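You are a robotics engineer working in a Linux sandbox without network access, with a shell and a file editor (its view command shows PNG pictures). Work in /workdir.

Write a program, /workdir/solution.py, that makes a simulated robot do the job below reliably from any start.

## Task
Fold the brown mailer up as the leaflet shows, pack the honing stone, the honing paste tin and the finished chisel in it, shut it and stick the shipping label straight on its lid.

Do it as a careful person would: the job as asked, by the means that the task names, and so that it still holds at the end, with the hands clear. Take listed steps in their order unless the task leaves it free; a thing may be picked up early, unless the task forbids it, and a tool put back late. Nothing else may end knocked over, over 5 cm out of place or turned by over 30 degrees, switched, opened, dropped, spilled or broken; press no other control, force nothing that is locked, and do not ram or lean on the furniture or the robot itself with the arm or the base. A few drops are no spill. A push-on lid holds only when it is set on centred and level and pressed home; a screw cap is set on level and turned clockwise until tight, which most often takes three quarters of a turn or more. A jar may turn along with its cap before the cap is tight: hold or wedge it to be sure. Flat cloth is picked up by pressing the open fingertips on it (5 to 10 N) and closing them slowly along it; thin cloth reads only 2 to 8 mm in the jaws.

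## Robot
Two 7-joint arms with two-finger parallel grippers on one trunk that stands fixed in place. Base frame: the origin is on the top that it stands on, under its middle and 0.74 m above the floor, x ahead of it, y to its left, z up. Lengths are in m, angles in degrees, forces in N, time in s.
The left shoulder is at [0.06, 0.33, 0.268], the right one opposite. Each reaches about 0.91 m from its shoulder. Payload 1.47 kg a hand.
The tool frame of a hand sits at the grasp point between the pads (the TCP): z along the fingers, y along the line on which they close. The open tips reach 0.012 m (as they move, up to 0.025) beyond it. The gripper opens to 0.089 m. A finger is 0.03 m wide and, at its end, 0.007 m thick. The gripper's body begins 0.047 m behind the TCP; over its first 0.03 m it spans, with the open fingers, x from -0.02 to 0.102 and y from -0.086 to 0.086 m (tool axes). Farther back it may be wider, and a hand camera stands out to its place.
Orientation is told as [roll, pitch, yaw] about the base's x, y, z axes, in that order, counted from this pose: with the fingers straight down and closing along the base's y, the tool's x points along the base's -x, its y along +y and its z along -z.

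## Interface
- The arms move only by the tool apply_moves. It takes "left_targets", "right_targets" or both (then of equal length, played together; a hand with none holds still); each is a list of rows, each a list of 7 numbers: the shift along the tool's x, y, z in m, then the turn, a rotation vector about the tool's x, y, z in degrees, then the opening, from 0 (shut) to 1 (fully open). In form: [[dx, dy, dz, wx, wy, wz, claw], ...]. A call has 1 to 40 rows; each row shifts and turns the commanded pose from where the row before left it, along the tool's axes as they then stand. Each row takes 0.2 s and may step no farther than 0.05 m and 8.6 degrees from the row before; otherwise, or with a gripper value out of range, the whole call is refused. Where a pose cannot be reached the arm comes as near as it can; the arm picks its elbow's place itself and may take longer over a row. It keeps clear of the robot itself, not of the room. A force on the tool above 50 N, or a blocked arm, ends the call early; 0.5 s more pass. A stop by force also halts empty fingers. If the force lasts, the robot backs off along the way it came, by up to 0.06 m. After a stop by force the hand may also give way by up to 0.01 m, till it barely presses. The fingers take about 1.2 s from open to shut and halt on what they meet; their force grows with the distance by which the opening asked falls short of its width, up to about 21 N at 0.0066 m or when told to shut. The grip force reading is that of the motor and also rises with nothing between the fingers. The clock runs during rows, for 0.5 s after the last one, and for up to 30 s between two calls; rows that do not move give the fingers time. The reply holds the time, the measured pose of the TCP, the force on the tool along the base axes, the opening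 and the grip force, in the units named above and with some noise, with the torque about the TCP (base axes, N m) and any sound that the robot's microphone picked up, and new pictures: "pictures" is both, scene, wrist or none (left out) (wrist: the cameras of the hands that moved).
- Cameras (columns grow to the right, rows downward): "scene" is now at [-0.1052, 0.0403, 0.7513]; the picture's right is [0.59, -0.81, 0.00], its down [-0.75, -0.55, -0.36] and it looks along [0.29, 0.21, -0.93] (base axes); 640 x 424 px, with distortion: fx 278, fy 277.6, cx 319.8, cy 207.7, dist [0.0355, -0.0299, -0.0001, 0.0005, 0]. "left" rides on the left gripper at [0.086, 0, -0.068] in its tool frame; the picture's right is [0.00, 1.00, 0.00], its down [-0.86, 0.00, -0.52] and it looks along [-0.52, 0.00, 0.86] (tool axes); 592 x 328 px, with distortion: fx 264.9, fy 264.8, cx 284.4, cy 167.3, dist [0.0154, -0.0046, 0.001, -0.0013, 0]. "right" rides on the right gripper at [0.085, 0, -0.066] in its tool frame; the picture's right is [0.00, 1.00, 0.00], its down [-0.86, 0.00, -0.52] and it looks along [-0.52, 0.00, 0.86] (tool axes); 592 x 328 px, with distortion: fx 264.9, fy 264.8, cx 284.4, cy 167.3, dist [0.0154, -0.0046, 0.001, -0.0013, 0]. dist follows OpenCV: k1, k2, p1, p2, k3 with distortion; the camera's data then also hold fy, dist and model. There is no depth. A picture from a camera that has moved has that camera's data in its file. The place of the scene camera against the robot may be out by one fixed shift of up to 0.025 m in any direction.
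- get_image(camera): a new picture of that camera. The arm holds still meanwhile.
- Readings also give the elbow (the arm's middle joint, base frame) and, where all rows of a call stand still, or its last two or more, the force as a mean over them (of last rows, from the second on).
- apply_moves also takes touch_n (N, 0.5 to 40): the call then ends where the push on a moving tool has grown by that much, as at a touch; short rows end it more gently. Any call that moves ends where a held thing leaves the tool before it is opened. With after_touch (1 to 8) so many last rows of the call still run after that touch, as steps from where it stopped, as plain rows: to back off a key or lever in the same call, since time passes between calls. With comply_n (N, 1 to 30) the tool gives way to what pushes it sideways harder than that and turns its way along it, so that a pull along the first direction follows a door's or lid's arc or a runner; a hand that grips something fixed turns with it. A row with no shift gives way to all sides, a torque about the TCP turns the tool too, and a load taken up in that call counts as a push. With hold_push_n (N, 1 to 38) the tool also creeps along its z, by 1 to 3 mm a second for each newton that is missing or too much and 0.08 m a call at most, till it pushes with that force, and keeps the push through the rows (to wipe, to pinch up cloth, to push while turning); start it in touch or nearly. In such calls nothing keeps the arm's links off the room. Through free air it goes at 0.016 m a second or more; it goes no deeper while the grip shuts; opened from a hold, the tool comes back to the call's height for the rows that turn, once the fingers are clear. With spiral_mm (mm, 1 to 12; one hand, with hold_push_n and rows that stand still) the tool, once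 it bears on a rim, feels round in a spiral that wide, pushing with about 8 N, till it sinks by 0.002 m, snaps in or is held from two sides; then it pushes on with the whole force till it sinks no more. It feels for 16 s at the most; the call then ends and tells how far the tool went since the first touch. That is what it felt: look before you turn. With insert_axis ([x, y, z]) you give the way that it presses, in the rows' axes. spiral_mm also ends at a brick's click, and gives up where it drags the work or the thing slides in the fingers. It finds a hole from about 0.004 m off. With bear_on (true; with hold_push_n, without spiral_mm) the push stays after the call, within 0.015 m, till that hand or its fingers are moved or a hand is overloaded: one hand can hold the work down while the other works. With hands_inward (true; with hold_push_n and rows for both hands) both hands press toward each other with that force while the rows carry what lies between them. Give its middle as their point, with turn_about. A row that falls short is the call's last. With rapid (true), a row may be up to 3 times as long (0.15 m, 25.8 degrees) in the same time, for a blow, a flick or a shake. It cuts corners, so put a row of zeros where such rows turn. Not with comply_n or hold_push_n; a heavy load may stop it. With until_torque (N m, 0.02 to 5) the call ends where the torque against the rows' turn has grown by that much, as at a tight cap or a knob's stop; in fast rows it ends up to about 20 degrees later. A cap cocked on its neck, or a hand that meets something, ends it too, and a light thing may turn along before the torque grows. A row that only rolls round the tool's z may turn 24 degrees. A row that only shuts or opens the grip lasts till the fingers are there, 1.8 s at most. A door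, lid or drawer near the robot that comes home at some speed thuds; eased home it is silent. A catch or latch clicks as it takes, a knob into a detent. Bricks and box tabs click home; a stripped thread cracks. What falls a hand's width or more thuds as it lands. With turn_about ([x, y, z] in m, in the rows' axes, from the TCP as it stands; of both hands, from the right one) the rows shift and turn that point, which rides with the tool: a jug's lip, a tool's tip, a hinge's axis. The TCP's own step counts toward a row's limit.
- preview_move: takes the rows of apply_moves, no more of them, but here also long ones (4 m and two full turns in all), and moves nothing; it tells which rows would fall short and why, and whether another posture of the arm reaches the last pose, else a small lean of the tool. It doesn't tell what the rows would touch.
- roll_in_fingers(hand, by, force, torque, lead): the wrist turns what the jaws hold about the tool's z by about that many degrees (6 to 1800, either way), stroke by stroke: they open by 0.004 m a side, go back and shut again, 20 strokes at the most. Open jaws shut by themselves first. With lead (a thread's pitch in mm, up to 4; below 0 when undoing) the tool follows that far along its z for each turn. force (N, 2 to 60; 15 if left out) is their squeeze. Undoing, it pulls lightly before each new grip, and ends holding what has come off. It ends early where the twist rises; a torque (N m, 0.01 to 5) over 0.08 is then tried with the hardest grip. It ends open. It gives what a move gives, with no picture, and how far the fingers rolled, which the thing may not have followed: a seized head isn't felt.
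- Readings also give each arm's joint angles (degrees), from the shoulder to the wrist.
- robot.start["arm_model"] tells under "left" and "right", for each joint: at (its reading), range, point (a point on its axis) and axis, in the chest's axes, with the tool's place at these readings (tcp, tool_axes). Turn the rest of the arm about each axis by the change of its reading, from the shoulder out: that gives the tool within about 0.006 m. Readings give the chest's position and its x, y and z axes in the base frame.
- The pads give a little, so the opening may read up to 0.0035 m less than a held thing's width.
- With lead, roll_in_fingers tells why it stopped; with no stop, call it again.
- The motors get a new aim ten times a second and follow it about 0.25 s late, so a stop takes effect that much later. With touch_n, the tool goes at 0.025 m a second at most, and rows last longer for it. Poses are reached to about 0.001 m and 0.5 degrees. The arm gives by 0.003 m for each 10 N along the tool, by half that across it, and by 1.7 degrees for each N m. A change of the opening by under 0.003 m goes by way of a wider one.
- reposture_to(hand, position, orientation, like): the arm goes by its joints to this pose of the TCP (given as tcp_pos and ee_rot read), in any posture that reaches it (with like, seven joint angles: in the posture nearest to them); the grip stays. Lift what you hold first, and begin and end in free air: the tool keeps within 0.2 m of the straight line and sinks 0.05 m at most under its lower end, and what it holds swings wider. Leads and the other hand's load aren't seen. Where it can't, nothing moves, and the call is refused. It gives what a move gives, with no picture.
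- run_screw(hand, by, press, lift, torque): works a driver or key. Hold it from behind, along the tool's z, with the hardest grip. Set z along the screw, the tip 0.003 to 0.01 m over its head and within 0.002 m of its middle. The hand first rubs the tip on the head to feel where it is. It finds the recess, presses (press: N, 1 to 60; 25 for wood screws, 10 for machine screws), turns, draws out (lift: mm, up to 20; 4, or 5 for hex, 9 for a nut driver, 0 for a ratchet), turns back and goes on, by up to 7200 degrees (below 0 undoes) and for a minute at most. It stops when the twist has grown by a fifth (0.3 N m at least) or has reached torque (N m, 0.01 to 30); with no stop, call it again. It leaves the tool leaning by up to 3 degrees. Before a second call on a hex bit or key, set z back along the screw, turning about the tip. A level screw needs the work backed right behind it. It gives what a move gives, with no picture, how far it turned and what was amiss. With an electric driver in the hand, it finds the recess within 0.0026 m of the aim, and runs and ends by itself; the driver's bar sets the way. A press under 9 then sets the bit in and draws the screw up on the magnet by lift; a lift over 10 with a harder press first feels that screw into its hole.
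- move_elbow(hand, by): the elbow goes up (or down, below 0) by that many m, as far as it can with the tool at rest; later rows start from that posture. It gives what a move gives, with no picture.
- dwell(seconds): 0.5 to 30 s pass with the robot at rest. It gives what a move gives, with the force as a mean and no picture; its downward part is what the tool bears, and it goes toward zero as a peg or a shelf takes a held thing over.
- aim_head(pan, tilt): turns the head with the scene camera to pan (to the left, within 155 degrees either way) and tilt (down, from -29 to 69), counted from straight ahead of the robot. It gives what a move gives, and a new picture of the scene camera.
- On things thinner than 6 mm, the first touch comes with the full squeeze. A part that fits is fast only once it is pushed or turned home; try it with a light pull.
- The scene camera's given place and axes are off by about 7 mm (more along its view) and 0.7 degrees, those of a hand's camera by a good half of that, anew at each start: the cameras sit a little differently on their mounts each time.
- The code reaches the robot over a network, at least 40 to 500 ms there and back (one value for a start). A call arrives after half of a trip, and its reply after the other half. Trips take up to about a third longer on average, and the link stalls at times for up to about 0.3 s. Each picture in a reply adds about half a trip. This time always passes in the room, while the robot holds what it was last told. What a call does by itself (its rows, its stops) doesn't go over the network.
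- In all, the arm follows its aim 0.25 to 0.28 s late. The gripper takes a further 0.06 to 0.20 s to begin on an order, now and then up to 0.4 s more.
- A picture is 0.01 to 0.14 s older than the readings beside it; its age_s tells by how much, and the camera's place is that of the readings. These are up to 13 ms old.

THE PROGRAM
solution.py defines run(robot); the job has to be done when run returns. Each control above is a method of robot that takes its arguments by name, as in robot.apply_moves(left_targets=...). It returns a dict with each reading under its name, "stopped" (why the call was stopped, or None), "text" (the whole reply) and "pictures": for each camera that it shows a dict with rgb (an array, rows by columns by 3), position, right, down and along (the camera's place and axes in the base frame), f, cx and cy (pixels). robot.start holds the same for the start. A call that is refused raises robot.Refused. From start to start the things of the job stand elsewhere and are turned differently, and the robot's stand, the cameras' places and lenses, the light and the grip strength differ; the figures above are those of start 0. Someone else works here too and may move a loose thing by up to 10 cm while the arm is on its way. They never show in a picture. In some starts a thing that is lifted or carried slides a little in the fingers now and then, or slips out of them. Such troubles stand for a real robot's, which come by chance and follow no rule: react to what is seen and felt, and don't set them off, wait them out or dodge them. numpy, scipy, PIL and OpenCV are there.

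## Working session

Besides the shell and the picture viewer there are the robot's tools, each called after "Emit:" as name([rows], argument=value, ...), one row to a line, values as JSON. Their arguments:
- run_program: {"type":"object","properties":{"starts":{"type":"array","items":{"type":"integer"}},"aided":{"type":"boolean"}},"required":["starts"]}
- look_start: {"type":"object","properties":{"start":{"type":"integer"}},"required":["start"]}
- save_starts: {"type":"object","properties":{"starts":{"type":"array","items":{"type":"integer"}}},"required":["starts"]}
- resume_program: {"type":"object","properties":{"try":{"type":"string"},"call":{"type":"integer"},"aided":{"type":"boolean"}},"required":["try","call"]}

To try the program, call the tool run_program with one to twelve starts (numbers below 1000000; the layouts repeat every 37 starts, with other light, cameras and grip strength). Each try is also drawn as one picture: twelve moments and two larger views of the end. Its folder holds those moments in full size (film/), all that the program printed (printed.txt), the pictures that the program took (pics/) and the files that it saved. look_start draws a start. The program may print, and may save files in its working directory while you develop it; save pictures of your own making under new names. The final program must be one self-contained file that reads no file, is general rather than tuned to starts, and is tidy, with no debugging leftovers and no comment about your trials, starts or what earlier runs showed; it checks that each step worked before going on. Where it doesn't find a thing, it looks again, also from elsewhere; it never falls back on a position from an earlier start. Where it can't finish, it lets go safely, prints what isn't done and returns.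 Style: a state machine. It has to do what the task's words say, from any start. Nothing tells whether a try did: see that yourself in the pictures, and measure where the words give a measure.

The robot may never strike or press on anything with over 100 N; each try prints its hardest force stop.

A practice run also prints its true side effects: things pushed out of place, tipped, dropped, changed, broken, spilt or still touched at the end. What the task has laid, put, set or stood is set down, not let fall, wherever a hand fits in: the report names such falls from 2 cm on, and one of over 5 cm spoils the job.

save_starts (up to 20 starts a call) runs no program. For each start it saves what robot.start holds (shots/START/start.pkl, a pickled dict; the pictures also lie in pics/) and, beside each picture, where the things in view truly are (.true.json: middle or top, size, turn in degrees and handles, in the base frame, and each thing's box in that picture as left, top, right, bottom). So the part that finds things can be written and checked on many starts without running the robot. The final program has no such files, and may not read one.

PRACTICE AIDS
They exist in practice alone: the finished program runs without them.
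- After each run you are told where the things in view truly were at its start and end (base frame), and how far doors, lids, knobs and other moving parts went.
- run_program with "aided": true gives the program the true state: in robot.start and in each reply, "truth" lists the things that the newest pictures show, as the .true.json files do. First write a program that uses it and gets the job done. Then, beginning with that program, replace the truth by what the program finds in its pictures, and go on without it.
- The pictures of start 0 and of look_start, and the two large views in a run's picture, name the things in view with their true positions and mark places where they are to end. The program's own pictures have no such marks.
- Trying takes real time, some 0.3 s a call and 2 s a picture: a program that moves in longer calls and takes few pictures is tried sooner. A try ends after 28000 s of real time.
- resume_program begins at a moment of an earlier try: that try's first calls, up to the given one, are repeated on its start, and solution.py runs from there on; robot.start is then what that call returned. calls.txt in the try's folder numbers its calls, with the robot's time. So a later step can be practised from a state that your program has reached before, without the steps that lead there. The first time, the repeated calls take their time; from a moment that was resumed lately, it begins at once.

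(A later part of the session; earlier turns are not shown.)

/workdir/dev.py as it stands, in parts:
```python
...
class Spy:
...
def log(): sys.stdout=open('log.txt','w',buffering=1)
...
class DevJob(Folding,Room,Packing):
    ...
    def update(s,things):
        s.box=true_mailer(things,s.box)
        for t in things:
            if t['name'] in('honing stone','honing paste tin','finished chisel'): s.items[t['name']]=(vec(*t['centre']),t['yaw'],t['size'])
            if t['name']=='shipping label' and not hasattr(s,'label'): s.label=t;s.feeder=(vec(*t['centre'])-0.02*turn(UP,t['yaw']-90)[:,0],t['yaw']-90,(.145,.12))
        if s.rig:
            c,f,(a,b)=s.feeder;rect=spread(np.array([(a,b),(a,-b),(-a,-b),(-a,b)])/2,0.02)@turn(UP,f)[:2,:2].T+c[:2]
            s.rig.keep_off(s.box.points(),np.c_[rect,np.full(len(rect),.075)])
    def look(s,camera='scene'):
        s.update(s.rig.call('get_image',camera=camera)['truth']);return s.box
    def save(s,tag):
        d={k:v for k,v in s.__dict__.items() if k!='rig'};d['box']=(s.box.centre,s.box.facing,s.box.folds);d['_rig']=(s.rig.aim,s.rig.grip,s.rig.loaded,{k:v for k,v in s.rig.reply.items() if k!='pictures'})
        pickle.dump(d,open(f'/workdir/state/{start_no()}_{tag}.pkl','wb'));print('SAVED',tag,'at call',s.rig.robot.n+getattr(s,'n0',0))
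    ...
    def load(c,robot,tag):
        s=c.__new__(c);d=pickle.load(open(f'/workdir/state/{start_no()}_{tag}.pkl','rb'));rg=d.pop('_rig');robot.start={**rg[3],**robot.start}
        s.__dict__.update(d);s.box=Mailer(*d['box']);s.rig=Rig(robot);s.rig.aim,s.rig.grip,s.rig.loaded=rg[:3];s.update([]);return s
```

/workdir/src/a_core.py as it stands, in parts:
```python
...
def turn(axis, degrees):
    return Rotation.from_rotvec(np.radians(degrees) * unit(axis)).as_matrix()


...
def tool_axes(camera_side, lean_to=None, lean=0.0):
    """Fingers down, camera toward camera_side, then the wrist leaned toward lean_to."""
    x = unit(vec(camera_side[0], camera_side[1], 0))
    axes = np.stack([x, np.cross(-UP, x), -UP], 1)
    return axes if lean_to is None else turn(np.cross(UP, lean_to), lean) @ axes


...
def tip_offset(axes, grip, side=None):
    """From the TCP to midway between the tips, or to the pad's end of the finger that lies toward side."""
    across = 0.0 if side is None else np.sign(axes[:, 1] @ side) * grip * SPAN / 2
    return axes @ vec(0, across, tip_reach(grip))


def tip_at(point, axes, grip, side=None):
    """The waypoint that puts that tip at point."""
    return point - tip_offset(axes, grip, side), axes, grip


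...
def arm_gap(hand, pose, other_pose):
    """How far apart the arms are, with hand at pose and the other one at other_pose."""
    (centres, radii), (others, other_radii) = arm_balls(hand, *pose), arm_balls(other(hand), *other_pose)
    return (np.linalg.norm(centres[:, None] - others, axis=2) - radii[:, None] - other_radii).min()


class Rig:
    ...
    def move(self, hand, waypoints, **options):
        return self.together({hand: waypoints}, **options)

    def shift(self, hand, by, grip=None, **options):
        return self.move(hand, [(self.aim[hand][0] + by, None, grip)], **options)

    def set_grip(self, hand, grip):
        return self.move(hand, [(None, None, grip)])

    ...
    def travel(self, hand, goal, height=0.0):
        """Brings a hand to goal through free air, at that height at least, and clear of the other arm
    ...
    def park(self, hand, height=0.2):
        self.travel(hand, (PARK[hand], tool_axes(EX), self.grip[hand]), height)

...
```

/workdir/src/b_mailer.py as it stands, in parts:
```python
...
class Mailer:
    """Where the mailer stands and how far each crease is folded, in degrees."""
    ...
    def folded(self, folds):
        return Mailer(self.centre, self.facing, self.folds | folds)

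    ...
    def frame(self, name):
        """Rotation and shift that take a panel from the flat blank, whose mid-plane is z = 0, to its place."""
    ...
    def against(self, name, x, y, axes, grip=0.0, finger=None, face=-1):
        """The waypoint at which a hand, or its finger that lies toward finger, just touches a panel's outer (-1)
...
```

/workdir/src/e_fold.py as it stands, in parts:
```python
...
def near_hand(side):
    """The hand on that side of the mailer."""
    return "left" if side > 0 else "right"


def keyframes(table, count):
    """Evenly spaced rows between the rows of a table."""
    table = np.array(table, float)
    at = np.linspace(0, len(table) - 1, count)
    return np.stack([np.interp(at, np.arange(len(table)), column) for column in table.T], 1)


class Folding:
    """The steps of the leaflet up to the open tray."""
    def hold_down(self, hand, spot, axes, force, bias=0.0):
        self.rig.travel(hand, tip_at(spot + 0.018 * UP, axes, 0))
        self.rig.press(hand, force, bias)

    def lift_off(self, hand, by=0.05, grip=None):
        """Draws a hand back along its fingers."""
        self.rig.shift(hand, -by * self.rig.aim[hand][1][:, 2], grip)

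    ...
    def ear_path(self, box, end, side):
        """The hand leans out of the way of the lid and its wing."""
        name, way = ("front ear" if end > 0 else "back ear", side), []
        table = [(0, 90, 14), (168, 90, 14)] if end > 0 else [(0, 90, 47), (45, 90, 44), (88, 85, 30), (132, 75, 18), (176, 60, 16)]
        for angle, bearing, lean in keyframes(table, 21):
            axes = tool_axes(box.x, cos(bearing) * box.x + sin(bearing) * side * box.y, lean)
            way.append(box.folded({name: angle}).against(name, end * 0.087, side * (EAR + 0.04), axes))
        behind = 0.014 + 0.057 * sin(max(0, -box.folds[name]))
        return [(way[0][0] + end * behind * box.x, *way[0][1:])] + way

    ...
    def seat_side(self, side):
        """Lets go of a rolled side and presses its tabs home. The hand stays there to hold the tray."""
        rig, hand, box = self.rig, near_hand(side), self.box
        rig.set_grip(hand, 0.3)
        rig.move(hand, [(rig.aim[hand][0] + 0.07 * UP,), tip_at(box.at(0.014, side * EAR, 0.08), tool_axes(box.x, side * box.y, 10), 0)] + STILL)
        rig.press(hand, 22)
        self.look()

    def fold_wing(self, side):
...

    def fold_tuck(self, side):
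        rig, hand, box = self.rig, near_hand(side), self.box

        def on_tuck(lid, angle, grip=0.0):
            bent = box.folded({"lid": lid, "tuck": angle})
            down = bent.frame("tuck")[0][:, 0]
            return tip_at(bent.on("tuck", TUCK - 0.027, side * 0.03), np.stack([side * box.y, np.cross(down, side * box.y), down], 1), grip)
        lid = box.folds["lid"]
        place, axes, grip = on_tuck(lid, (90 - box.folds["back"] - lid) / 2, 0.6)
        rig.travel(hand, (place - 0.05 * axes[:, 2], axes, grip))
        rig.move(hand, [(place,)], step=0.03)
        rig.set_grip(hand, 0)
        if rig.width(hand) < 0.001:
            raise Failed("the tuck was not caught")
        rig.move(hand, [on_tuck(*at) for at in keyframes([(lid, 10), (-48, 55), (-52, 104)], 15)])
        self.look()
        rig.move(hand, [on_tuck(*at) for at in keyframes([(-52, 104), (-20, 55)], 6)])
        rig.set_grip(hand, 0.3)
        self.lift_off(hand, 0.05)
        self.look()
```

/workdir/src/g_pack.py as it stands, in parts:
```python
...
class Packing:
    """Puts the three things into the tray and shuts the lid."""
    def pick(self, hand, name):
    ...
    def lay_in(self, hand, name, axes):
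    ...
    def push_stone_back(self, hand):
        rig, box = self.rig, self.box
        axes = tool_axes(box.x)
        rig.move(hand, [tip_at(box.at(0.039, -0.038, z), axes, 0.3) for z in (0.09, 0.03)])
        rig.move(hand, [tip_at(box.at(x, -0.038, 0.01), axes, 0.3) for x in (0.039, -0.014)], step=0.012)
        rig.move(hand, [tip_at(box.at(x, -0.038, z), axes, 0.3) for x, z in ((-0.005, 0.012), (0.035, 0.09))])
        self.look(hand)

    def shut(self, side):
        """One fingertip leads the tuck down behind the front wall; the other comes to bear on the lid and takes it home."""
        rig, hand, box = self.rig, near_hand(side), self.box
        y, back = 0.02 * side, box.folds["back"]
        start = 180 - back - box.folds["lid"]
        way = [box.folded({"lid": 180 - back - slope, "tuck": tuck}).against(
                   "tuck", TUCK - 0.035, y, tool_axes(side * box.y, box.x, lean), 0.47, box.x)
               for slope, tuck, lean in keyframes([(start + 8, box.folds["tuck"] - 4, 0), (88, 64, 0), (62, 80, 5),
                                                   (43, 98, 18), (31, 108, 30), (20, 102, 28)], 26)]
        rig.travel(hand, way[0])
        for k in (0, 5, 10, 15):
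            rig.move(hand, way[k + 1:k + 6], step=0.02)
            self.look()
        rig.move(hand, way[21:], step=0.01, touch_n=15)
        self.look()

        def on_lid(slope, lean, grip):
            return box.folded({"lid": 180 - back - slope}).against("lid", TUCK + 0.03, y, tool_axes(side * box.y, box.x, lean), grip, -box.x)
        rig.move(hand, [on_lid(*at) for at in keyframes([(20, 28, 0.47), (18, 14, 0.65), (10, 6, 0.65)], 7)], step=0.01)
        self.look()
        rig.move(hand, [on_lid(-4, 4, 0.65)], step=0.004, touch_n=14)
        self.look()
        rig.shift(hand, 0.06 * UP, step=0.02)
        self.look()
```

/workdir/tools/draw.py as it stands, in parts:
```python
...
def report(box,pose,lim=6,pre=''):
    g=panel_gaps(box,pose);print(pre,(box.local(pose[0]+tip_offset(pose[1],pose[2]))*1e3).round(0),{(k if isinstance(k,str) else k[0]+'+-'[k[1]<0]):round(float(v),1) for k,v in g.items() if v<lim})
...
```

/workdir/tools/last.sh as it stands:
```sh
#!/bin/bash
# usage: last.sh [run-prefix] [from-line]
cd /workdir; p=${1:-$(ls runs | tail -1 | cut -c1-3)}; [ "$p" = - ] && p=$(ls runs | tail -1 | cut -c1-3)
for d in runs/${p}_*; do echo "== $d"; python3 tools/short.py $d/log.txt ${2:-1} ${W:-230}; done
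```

```bash
cd /workdir
python3 - <<'E'
s=open('src/e_fold.py').read()
s=s.replace('''    def fold_tuck(self, side):''','''    def pinch_path(self, box, side):
        """From the side, one finger lays the wing against the lid while the other comes to back the lid."""
        way, lid = [], box.frame("lid")[0]
        axes = lid @ turn(EY, -90) @ turn(UP, 0) if False else None
        normal, down = lid[:, 2], lid[:, 0]
        axes = np.stack([side * box.y, np.cross(down, side * box.y), down], 1) @ turn(EY, -55)
        for angle, spare in keyframes([(box.folds["wing", side] - 14, 0.014), (90, 0.012), (125, 0.004), (160, 0)], 13):
            bent = box.folded({("wing", side): angle})
            place = bent.against(("wing", side), -0.198, side * (WING + 0.039), axes, 0.4, normal)[0]
            pad = place + tip_offset(axes, 0.4, normal)
            grip = ((pad - box.on("lid", LID, 0, -CARD / 2)) @ normal + spare) / SPAN
            way.append(tip_at(pad, axes, grip, normal))
        return way

    def pinch_wing(self, side):
        rig, hand = self.rig, near_hand(side)
        way = self.pinch_path(self.box, side)
        rig.travel(hand, (way[0][0] + 0.03 * side * self.box.y, *way[0][1:]))
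        rig.move(hand, way + STILL * 4, step=0.01)
        self.look()
        rig.move(hand, way[:1:-1] + [(way[0][0] + 0.02 * side * self.box.y,)])
        self.look()

    def fold_tuck(self, side):''').replace('''        axes = lid @ turn(EY, -90) @ turn(UP, 0) if False else None
''','')
open('src/e_fold.py','w').write(s)
E
cat > v/t.py <<'E'
import sys;sys.path.insert(0,'/workdir/tools')
from draw import *
F={'front':88,'back':85,'lid':-2}
for s in SIDES: F.update({('front ear',s):90,('back ear',s):90,('outer',s):90,('top',s):90,('inner',s):90,('wing',s):64})
box=Mailer((.36,.1),0,F)
j=Folding();side=1
way=j.pinch_path(box,side)
for p,a in zip(way,keyframes([(50,),(90,),(125,),(160,)],13)):
    report(box.folded({('wing',side):a[0]}),p,15,f'{a[0]:.0f} w={p[2]*89:.0f} wrist {(p[0]-.247*p[1][:,2]).round(2)}')
E
python3 v/t.py
```

```text
50 w=38 wrist [0.27 0.45 0.29] [-73. 131. 137.] {'wing+': -0.0}
60 w=43 wrist [0.27 0.45 0.29] [-70. 127. 138.] {'wing+': -0.0}
70 w=47 wrist [0.27 0.44 0.29] [-67. 121. 138.] {'wing+': -0.0}
80 w=50 wrist [0.28 0.44 0.29] [-65. 115. 138.] {'wing+': 0.0}
90 w=53 wrist [0.28 0.43 0.29] [-63. 107. 139.] {'lid': 12.1, 'wing+': -0.0}
99 w=52 wrist [0.28 0.42 0.29] [-62. 101. 139.] {'lid': 10.0, 'wing+': 0.0}
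108 w=50 wrist [0.28 0.42 0.29] [-61.  95. 139.] {'lid': 8.0, 'wing+': -0.0}
116 w=47 wrist [0.28 0.41 0.29] [-60.  88. 139.] {'lid': 6.0, 'wing+': -0.0}
125 w=42 wrist [0.28 0.4  0.29] [-61.  82. 139.] {'lid': 4.0, 'wing+': 0.0}
134 w=38 wrist [0.28 0.4  0.29] [-62.  76. 139.] {'lid': 3.0, 'tuck': 11.8, 'wing+': -0.0}
142 w=33 wrist [0.28 0.39 0.29] [-63.  70. 139.] {'lid': 2.0, 'tuck': 10.0, 'wing+': -0.0}
151 w=26 wrist [0.28 0.39 0.29] [-66.  66. 138.] {'lid': 1.0, 'tuck': 9.7, 'wing+': 0.0}
160 w=19 wrist [0.27 0.38 0.29] [-68.  62. 138.] {'lid': -0.0, 'tuck': 9.5, 'wing+': 0.0}
```

```bash
cd /workdir; cat > solution.py <<'E'
import sys; sys.path.insert(0,'/workdir')
from dev import *
def run(robot):
    log();j=DevJob.load(Spy(robot),'side2');j.n0=157;t0=time.time()
    try:
        j.seat_side(1)
        j.rig.set_grip('right',0.3);j.lift_off('right',0.08)
        j.fold_wing(-1);j.pinch_wing(-1)
        j.hold_down('right',j.box.at(0.014,-EAR,0.066),tool_axes(j.box.x,-j.box.y,10),22);j.look()
        j.lift_off('left',0.05)
        j.fold_wing(1);j.pinch_wing(1)
        j.fold_tuck(1)
        j.lift_off('right',0.05);j.look();j.save('tuck')
        j.rig.park('left')
        for n in (STONE,TIN,CHISEL):
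            j.look()
            j.lay_in('right',n,j.pick('right',n))
            if n==TIN: j.push_stone_back('right')
        j.save('packed')
        j.shut(-1);j.save('shut')
    except Failed as e: print('FAILED',e)
    print(time.time()-t0)
E
```

```text
(no output)
```

Emit:
resume_program(try="045_start33", call=157, aided=true)

```text
start 33: the program ran to its end; ended at 453 s after 132 calls; force stops 0; side effects: pk box lid is still touched; picture: runs/050_start33/film.png
truly, at the start (base frame, m): brown mailer middle [0.321, 0.116, 0.002], turned 90.0 degrees; honing stone middle [0.418, -0.334, 0.009], turned -102.0 degrees; brown mailer inside top [0.317, 0.116, 0.003], turned 90.0 degrees; honing paste tin middle [0.411, -0.218, 0.009], turned -25.0 degrees; finished chisel middle [0.256, -0.209, 0.01], turned -154.0 degrees; shipping label middle [0.162, 0.565, 0.075], turned 71.0 degrees; brown mailer right front ear middle [0.412, 0.248, 0.002], turned to -0.0 degrees (shut 90.0, open 0.0); brown mailer right outer wall middle [0.321, 0.256, 0.002], turned to 0.0 degrees (shut 90.0, open 0.0); brown mailer right wall top middle [0.321, 0.29, 0.002], turned to 0.0 degrees (shut 90.0, open 0.0); brown mailer left inner wall middle [0.32, -0.094, 0.002], turned to 0.0 degrees (shut 90.0, open 0.0); brown mailer right inner wall middle [0.321, 0.325, 0.002], turned to 0.0 degrees (shut 90.0, open 0.0); brown mailer front wall middle [0.413, 0.115, 0.002], turned to 0.0 degrees (shut 90.0, open 0.0); brown mailer left wall top middle [0.32, -0.059, 0.002], turned to 0.0 degrees (shut 90.0, open 0.0); brown mailer left front ear middle [0.412, -0.017, 0.002], turned to -0.0 degrees (shut 90.0, open 0.0); brown mailer right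 back ear middle [0.229, 0.248, 0.002], turned to 0.0 degrees (shut 90.0, open 0.0); brown mailer left outer wall middle [0.32, -0.024, 0.002], turned to 0.0 degrees (shut 90.0, open 0.0)
truly, at the end (base frame, m): brown mailer middle [0.337, 0.099, 0.002], turned 89.0 degrees; brown mailer inside top [0.333, 0.099, 0.003], turned 89.0 degrees; finished chisel middle [0.347, 0.096, 0.013], turned 89.0 degrees; shipping label middle [0.162, 0.565, 0.075], turned 71.0 degrees; brown mailer tuck flap middle [0.407, 0.098, 0.121], turned to 40.1 degrees (shut 90.0, open 0.0); brown mailer lid middle [0.328, 0.099, 0.095], turned to 58.1 degrees (shut 90.0, open 0.0); brown mailer front wall middle [0.399, 0.098, 0.033], turned to 88.3 degrees (shut 90.0, open 0.0); brown mailer left lid wing middle [0.34, 0.001, 0.075], turned to 88.3 degrees (shut 90.0, open 0.0); brown mailer left wall top middle [0.335, -0.006, 0.065], turned to 84.0 degrees (shut 90.0, open 0.0); brown mailer left front ear middle [0.37, -0.007, 0.033], turned to 89.5 degrees (shut 90.0, open 0.0); brown mailer left inner wall middle [0.335, -0.002, 0.034], turned to 95.3 degrees (shut 90.0, open 0.0); brown mailer left outer wall middle [0.335, -0.01, 0.033], turned to 89.6 degrees (shut 90.0, open 0.0); brown mailer right wall top middle [0.338, 0.204, 0.065], turned to 84.8 degrees (shut 90.0, open 0.0); brown mailer right front ear middle [0.373, 0.204, 0.033], turned to 89.5 degrees (shut 90.0, open 0.0); brown mailer back wall middle [0.276, 0.1, 0.033], turned to 91.2 degrees (shut 90.0, open 0.0); brown mailer right inner wall middle [0.338, 0.2, 0.034], turned to 94.5 degrees (shut 90.0, open 0.0)
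truly, parts that move: brown mailer right front ear turns from 90 (shut) to 0 (open) degrees: -0 at the start, -0 to 90.1 on the way, 89.5 at the end; brown mailer right outer wall turns from 90 (shut) to 0 (open) degrees: 0 at the start, 0 to 90.4 on the way, 89.5 at the end; brown mailer right wall top turns from 90 (shut) to 0 (open) degrees: 0 at the start, 0 to 84.9 on the way, 84.8 at the end; brown mailer left inner wall turns from 90 (shut) to 0 (open) degrees: 0 at the start, 0 to 107.2 on the way, 95.3 at the end; brown mailer right inner wall turns from 90 (shut) to 0 (open) degrees: 0 at the start, 0 to 108.8 on the way, 94.5 at the end; brown mailer front wall turns from 90 (shut) to 0 (open) degrees: 0 at the start, 0 to 88.3 on the way, 88.3 at the end; brown mailer left wall top turns from 90 (shut) to 0 (open) degrees: 0 at the start, 0 to 84.1 on the way, 84 at the end; brown mailer left front ear turns from 90 (shut) to 0 (open) degrees: -0 at the start, -0 to 91 on the way, 89.5 at the end
```

```bash
cd /workdir; tools/last.sh | grep -v "pic $" | grep -E "pinch|tuck|shut|SAVED|FAILED|again|ELBOW"; ls runs/050_start33/pics/*.png | tr '\n' ' ' | sed 's/runs.050_start33.pics.//g'
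```

```text
#18 292s travel<pinch_wing:330 r[280.3 -81.2 154.8] w38.0 
#19 297s pinch_wing:331 l[375.5 206.6 90.1] F-1.2,1.7,21 r[285.8 17.4 155.5] w17.4 {-lid wing=160} 
#20 0s look<pinch_wing:332 pic {-inner=104}
#21 301s pinch_wing:333 l[375.6 206.1 90.1] F-0.4,0.7,22 r[280.8 -69.5 154.1] w47.6 {lid=-6} 
#22 0s look<pinch_wing:334 pic {-lid wing=87}
#38 329s travel<pinch_wing:330 l[284.9 281.1 150.5] w38.1 
#39 334s pinch_wing:331 l[289.6 182.7 152] w17.1 r[368.8 -11.9 89.7] F0.2,-1.5,21 {+lid wing=160} box(359 99 5 -1 2) 
#41 337s pinch_wing:333 l[286.5 271.9 152] w46.9 r[368.9 -11.2 90] F-1.1,0.2,22 {lid=-6} box(359 99 2 -1 0) 
#42 0s look<pinch_wing:334 pic {+lid wing=86}
#43 340s travel<fold_tuck:345 l[260.7 130 278.7] w53.2 
#44 341s fold_tuck:346 l[264.6 131.2 228.4] 
#45 343s set_grip<fold_tuck:347 l[264.7 131.1 228.3] F1.5,-0.4,0.6 w2.9 {tuck flap=5} 
#46 347s fold_tuck:350 l[229 131.6 165.9] F-4.3,4.1,9 {tuck flap=102 lid=-48} 
#48 349s fold_tuck:352 l[268.9 129.7 216] F1.4,-2.4,-0.7 {tuck flap=52 lid=-16} 
#49 350s set_grip<fold_tuck:353 l[268.9 130.9 217.1] w26.7 
#50 351s lift_off<fold_tuck:354 l[294.2 130.6 260.1] 
SAVED tuck at call 210
again (array([ 0.33 ,-0.321, 0.009]),-99.0,[0.1,0.028,0.017])
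SAVED packed at call 272
#116 437s travel<shut:76 r[206.1 81.2 225.5] w41.8 {+back ear=90} 
#117 439s shut:78 r[304.2 78.3 224.2] {tuck flap=62 lid=9} 
#119 441s shut:78 r[361.2 79.6 185.8] F0.7,-1.6,3.8 w42.3 {tuck flap=79 lid=33} 
#121 443s shut:78 r[385.6 77.9 146.9] F1.1,-1.2,3.5 {tuck flap=84 lid=55} box(349 98 2 -2 0) 
#123 444s shut:78 r[394.2 79 122.9] F0.7,-1.3,0.9 {tuck flap=78 lid=68} box(339 99 2 -1 0) 
#125 447s shut:80 r[400 78.7 102.1] F0.6,1.3,2.1 w41.3 {tuck flap=64 lid=80} box(337 99 2 -1 0) 
#127 449s shut:85 r[407.6 78.8 101] w58.0 {tuck flap=52 lid=83} 
#129 451s shut:87 r[409.2 78.3 87.6] F-0.6,0.7,3.7 w58.6 {tuck flap=32 lid=87 -lid wing=89 back=91} row 6 (right hand): touch
#131 453s shut:89 r[407.2 77.8 144.2] w57.6 {tuck flap=40 lid=58} 
SAVED shut at call 289
193_scene.png 199_scene.png 206_scene.png 210_scene.png 213_scene.png 215_scene.png 220_scene.png 226_scene.png 230_scene.png 233_scene.png 235_scene.png 240_scene.png 244_scene.png 246_scene.png 248_scene.png 250_right.png 252_right.png 257_right.png 259_right.png 261_right.png 267_right.png 273_right.png 274_scene.png 276_right.png 278_right.png 283_right.png 290_right.png 294_right.png 295_scene.png 297_right.png 299_right.png 304_right.png 310_right.png 314_scene.png 316_scene.png 318_scene.png 320_scene.png 322_scene.png 324_scene.png 326_scene.png 328_scene.png 
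```

```bash
cd /workdir
python3 - <<'E'
s=open('src/g_pack.py').read()
a=s.index('    def shut(self')
s=s[:a]+'''    def tuck_path(self, box, side, table, count):
        """Rows of the table: the lid's slope, the tuck's fold, the hand's lean."""
        return [box.folded({"lid": 180 - box.folds["back"] - slope, "tuck": tuck}).against(
                    "tuck", TUCK - 0.035, 0.01 * side, tool_axes(side * box.y, box.x, lean), 0.47, box.x)
                for slope, tuck, lean in keyframes(table, count)]

    def backstop(self, box, side, behind):
        axes = tool_axes(-box.x, -box.x + side * box.y, 17)
        return tip_at(box.at(BACK - 0.015 - behind, 0.022 * side, 0.042), axes, 0.7)

    def shut(self, side):
        """One fingertip leads the tuck down behind the front wall; the other comes to bear on the lid and takes it home."""
        rig, hand, stop, box = self.rig, near_hand(side), near_hand(-side), self.box
        start = 180 - box.folds["back"] - box.folds["lid"]
        way = self.tuck_path(box, side, [(start + 8, box.folds["tuck"] - 4, 0), (86, 62, 5), (58, 76, 14)], 11)
        rig.travel(hand, way[0])
        rig.move(hand, way, step=0.025)
        self.look()
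        rig.travel(stop, self.backstop(box, -side, 0.025))
        rig.move(stop, [self.backstop(box, -side, 0)], step=0.006)
        box = self.look().folded({"back": 90})
        way = self.tuck_path(box, side, [(58, 80, 14), (43, 99, 21), (31, 109, 30), (20, 103, 28)], 16)
        for k in (0, 5):
            rig.move(hand, way[k + 1:k + 6], step=0.02)
            self.look()
        rig.move(hand, way[11:], step=0.01, touch_n=15)
        self.look()

        def on_lid(slope, lean, grip):
            return box.folded({"lid": 90 - slope}).against("lid", TUCK + 0.03, 0.01 * side, tool_axes(side * box.y, box.x, lean), grip, -box.x)
        rig.move(hand, [on_lid(*at) for at in keyframes([(20, 28, 0.47), (18, 18, 0.65), (10, 14, 0.65)], 7)], step=0.01)
        self.look()
        rig.move(hand, [on_lid(-4, 12, 0.65)], step=0.004, touch_n=14)
        self.look()
        rig.shift(hand, 0.06 * UP, step=0.02)
        self.look()
        rig.move(stop, [self.backstop(box, -side, 0.015)])
        self.lift_off(stop, 0.08)
        self.look()
'''
open('src/g_pack.py','w').write(s)
E
cat > v/t.py <<'E'
import sys;sys.path.insert(0,'/workdir/tools')
from draw import *
F={'front':88,'back':90,'lid':32,'tuck':76}
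for s in SIDES: F.update({('front ear',s):90,('back ear',s):90,('outer',s):90,('top',s):90,('inner',s):90,('wing',s):87})
box=Mailer((.36,.1),0,F)
j=Packing();b=j.backstop(box,1,0);report(box,b,25)
for p in j.tuck_path(box,-1,[(58,76,14),(43,99,21),(31,109,30),(20,103,28)],4): print(arm_gap('left',b,p))
p=box.folded({'lid':92}).against('lid',TUCK+.03,-.01,tool_axes(-box.y,box.x,12),.65,-box.x);print(arm_gap('left',b,p),arm_gap('left',b,(p[0]+.06*UP,*p[1:])))
E
python3 v/t.py
```

```text
 [-77.  22.  42.] {'back': -1.4, 'lid': 2.2, 'outer+': 23.1, 'top+': 24.8, 'wing+': 20.1}
0.037148174100449724
0.047596174520873794
0.053604626731698135
0.05335795497907918
0.04743312945272225 0.04744020376634489
```

```bash
cd /workdir; cat > solution.py <<'E'
import sys; sys.path.insert(0,'/workdir')
from dev import *
def run(robot):
    log();j=DevJob.load(Spy(robot),'packed');j.n0=272;t0=time.time()
    try:
        j.shut(-1);j.save('shut')
    except Failed as e: print('FAILED',e)
    print(time.time()-t0)
E
```

```text
(no output)
```

Emit:
resume_program(try="050_start33", call=272, aided=true)

```text
start 33: the program ran to its end; ended at 439 s after 3 calls; force stops 0; side effects: pk box flap is still touched; picture: runs/051_start33/film.png
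truly, at the start (base frame, m): brown mailer middle [0.321, 0.116, 0.002], turned 90.0 degrees; honing stone middle [0.418, -0.334, 0.009], turned -102.0 degrees; brown mailer inside top [0.317, 0.116, 0.003], turned 90.0 degrees; honing paste tin middle [0.411, -0.218, 0.009], turned -25.0 degrees; finished chisel middle [0.256, -0.209, 0.01], turned -154.0 degrees; shipping label middle [0.162, 0.565, 0.075], turned 71.0 degrees; brown mailer right front ear middle [0.412, 0.248, 0.002], turned to -0.0 degrees (shut 90.0, open 0.0); brown mailer right outer wall middle [0.321, 0.256, 0.002], turned to 0.0 degrees (shut 90.0, open 0.0); brown mailer right wall top middle [0.321, 0.29, 0.002], turned to 0.0 degrees (shut 90.0, open 0.0); brown mailer left inner wall middle [0.32, -0.094, 0.002], turned to 0.0 degrees (shut 90.0, open 0.0); brown mailer right inner wall middle [0.321, 0.325, 0.002], turned to 0.0 degrees (shut 90.0, open 0.0); brown mailer front wall middle [0.413, 0.115, 0.002], turned to 0.0 degrees (shut 90.0, open 0.0); brown mailer left wall top middle [0.32, -0.059, 0.002], turned to 0.0 degrees (shut 90.0, open 0.0); brown mailer left front ear middle [0.412, -0.017, 0.002], turned to -0.0 degrees (shut 90.0, open 0.0); brown mailer right back ear middle [0.229, 0.248, 0.002], turned to 0.0 degrees (shut 90.0, open 0.0); brown mailer left outer wall middle [0.32, -0.024, 0.002], turned to 0.0 degrees (shut 90.0, open 0.0)
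truly, at the end (base frame, m): brown mailer middle [0.359, 0.098, 0.002], turned 89.0 degrees; honing stone middle [0.315, 0.054, 0.012], turned 89.0 degrees; brown mailer inside top [0.355, 0.098, 0.003], turned 89.0 degrees; shipping label middle [0.162, 0.565, 0.075], turned 71.0 degrees; brown mailer tuck flap middle [0.383, 0.098, 0.156], turned to 77.9 degrees (shut 90.0, open 0.0); brown mailer lid middle [0.325, 0.099, 0.115], turned to 35.7 degrees (shut 90.0, open 0.0); brown mailer left lid wing middle [0.344, 0.0, 0.104], turned to 87.2 degrees (shut 90.0, open 0.0); brown mailer left wall top middle [0.357, -0.007, 0.065], turned to 84.1 degrees (shut 90.0, open 0.0); brown mailer front wall middle [0.421, 0.098, 0.033], turned to 88.2 degrees (shut 90.0, open 0.0); brown mailer right wall top middle [0.36, 0.204, 0.065], turned to 84.8 degrees (shut 90.0, open 0.0); brown mailer back wall middle [0.295, 0.099, 0.033], turned to 86.3 degrees (shut 90.0, open 0.0); brown mailer left inner wall middle [0.357, -0.003, 0.034], turned to 95.2 degrees (shut 90.0, open 0.0); brown mailer left outer wall middle [0.357, -0.01, 0.033], turned to 89.6 degrees (shut 90.0, open 0.0); brown mailer right inner wall middle [0.36, 0.2, 0.034], turned to 94.5 degrees (shut 90.0, open 0.0); brown mailer right front ear middle [0.395, 0.203, 0.033], turned to 89.5 degrees (shut 90.0, open 0.0); brown mailer right outer wall middle [0.36, 0.207, 0.033], turned to 89.6 degrees (shut 90.0, open 0.0)
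truly, parts that move: brown mailer right front ear turns from 90 (shut) to 0 (open) degrees: -0 at the start, -0 to 90.1 on the way, 89.5 at the end; brown mailer right outer wall turns from 90 (shut) to 0 (open) degrees: 0 at the start, 0 to 90.4 on the way, 89.6 at the end; brown mailer right wall top turns from 90 (shut) to 0 (open) degrees: 0 at the start, 0 to 84.9 on the way, 84.8 at the end; brown mailer left inner wall turns from 90 (shut) to 0 (open) degrees: 0 at the start, 0 to 107.2 on the way, 95.2 at the end; brown mailer right inner wall turns from 90 (shut) to 0 (open) degrees: 0 at the start, 0 to 108.8 on the way, 94.5 at the end; brown mailer front wall turns from 90 (shut) to 0 (open) degrees: 0 at the start, 0 to 88.3 on the way, 88.2 at the end; brown mailer left wall top turns from 90 (shut) to 0 (open) degrees: 0 at the start, 0 to 84.1 on the way, 84.1 at the end; brown mailer left front ear turns from 90 (shut) to 0 (open) degrees: -0 at the start, -0 to 91 on the way, 89.5 at the end
```

```bash
cd /workdir; tools/last.sh | grep -v "pic $" ; ls runs/051_start33/pics/*.png | tr '\n' ' ' | sed 's/runs.051_start33.pics.//g'
```

```text
== runs/051_start33
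#1 436s travel<shut:82 r[205.9 91.5 226.1] w42.3 {tuck flap=52 lid=-17 -lid wing=87 +lid wing=86 back=84 -wall top=84 -back ear=90 +wall top=85 +back ear=90 -inner=95 -outer=90} box(359 98 2 -1 0) 
#2 439s shut:83 r[372.9 88.1 183.9] F0.1,-0.9,2.1 {tuck flap=78 lid=36 front=88 back=86 -front ear=90} 
FAILED no free way was found for the left hand
10.311689138412476
318_right.png 321_scene.png 
```

```bash
cd /workdir; python3 - <<'E'
s=open('src/g_pack.py').read()
s=s.replace('''        rig.travel(stop, self.backstop(box, -side, 0.025))
        rig.move(stop, [self.backstop(box, -side, 0)], step=0.006)''','''        place, axes, grip = self.backstop(box, -side, 0.025)
        rig.travel(stop, (place - 0.09 * side * box.y - 0.01 * box.x, axes, grip))
        rig.move(stop, [(place,)])
        rig.move(stop, [self.backstop(box, -side, 0)], step=0.006)''')
open('src/g_pack.py','w').write(s)
E
```

```text
(no output)
```

Emit:
resume_program(try="050_start33", call=272, aided=true)

```text
start 33: the program ran to its end; ended at 445 s after 4 calls; force stops 0; side effects: pk box flap is still touched; picture: runs/052_start33/film.png
truly, at the start (base frame, m): brown mailer middle [0.321, 0.116, 0.002], turned 90.0 degrees; honing stone middle [0.418, -0.334, 0.009], turned -102.0 degrees; brown mailer inside top [0.317, 0.116, 0.003], turned 90.0 degrees; honing paste tin middle [0.411, -0.218, 0.009], turned -25.0 degrees; finished chisel middle [0.256, -0.209, 0.01], turned -154.0 degrees; shipping label middle [0.162, 0.565, 0.075], turned 71.0 degrees; brown mailer right front ear middle [0.412, 0.248, 0.002], turned to -0.0 degrees (shut 90.0, open 0.0); brown mailer right outer wall middle [0.321, 0.256, 0.002], turned to 0.0 degrees (shut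 90.0, open 0.0); brown mailer right wall top middle [0.321, 0.29, 0.002], turned to 0.0 degrees (shut 90.0, open 0.0); brown mailer left inner wall middle [0.32, -0.094, 0.002], turned to 0.0 degrees (shut 90.0, open 0.0); brown mailer right inner wall middle [0.321, 0.325, 0.002], turned to 0.0 degrees (shut 90.0, open 0.0); brown mailer front wall middle [0.413, 0.115, 0.002], turned to 0.0 degrees (shut 90.0, open 0.0); brown mailer left wall top middle [0.32, -0.059, 0.002], turned to 0.0 degrees (shut 90.0, open 0.0); brown mailer left front ear middle [0.412, -0.017, 0.002], turned to -0.0 degrees (shut 90.0, open 0.0); brown mailer right back ear middle [0.229, 0.248, 0.002], turned to 0.0 degrees (shut 90.0, open 0.0); brown mailer left outer wall middle [0.32, -0.024, 0.002], turned to 0.0 degrees (shut 90.0, open 0.0)
truly, at the end (base frame, m): brown mailer middle [0.359, 0.098, 0.002], turned 89.0 degrees; honing stone middle [0.315, 0.054, 0.012], turned 89.0 degrees; honing paste tin middle [0.329, 0.131, 0.012], turned -43.0 degrees; shipping label middle [0.162, 0.565, 0.075], turned 71.0 degrees; brown mailer tuck flap middle [0.381, 0.098, 0.158], turned to 79.5 degrees (shut 90.0, open 0.0); brown mailer right back ear middle [0.324, 0.204, 0.033], turned to 89.5 degrees (shut 90.0, open 0.0); brown mailer lid middle [0.324, 0.099, 0.116], turned to 34.0 degrees (shut 90.0, open 0.0); brown mailer right lid wing middle [0.346, 0.197, 0.105], turned to 86.1 degrees (shut 90.0, open 0.0); brown mailer right wall top middle [0.36, 0.204, 0.065], turned to 84.8 degrees (shut 90.0, open 0.0); brown mailer right outer wall middle [0.36, 0.207, 0.033], turned to 89.6 degrees (shut 90.0, open 0.0); brown mailer left lid wing middle [0.343, 0.001, 0.105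], turned to 87.2 degrees (shut 90.0, open 0.0); brown mailer back wall middle [0.295, 0.099, 0.033], turned to 86.6 degrees (shut 90.0, open 0.0); brown mailer left wall top middle [0.357, -0.007, 0.065], turned to 84.1 degrees (shut 90.0, open 0.0); brown mailer front wall middle [0.421, 0.098, 0.033], turned to 88.2 degrees (shut 90.0, open 0.0); brown mailer left inner wall middle [0.357, -0.003, 0.034], turned to 95.2 degrees (shut 90.0, open 0.0); brown mailer left outer wall middle [0.357, -0.01, 0.033], turned to 89.6 degrees (shut 90.0, open 0.0)
truly, parts that move: brown mailer right front ear turns from 90 (shut) to 0 (open) degrees: -0 at the start, -0 to 89.5 on the way, 89.5 at the end; brown mailer right outer wall turns from 90 (shut) to 0 (open) degrees: 0 at the start, 0 to 89.6 on the way, 89.6 at the end; brown mailer right wall top turns from 90 (shut) to 0 (open) degrees: 0 at the start, 0 to 84.8 on the way, 84.8 at the end; brown mailer left inner wall turns from 90 (shut) to 0 (open) degrees: 0 at the start, 0 to 95.2 on the way, 95.2 at the end; brown mailer right inner wall turns from 90 (shut) to 0 (open) degrees: 0 at the start, 0 to 94.5 on the way, 94.5 at the end; brown mailer front wall turns from 90 (shut) to 0 (open) degrees: 0 at the start, 0 to 88.2 on the way, 88.2 at the end; brown mailer left wall top turns from 90 (shut) to 0 (open) degrees: 0 at the start, 0 to 84.1 on the way, 84.1 at the end; brown mailer left front ear turns from 90 (shut) to 0 (open) degrees: -0 at the start, -0 to 89.5 on the way, 89.5 at the end
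```

```bash
cd /workdir; tools/last.sh | grep -v "pic $" ; ls runs/052_start33/pics/*.png | tr '\n' ' ' | sed 's/runs.052_start33.pics.//g'
```

```text
== runs/052_start33
#1 436s travel<shut:82 r[206.4 90.9 226.1] w41.9 {tuck flap=52 lid=-17 -lid wing=87 +lid wing=86 back=84 -wall top=84 -back ear=90 +wall top=85 +back ear=90 -inner=95} box(359 98 2 -1 0) 
#2 439s shut:83 r[373.2 88 184.4] F0.9,-0.7,1.8 {tuck flap=79 lid=34 front=88 back=87 -front ear=90} 
#4 445s travel<shut:86 l[264.1 227.3 74.3] w61.9 ELBOW0.19 r[372.2 88.4 184.7] F1.8,-1.5,3.6 {+outer=90 +inner=94 +front ear=90} left hand out of reach,approached as far as the arm can: row 23 (row 23: joint 4 at its end (1 is at 
FAILED a move ended early: out of reach
17.516401529312134
319_right.png 322_scene.png 
```

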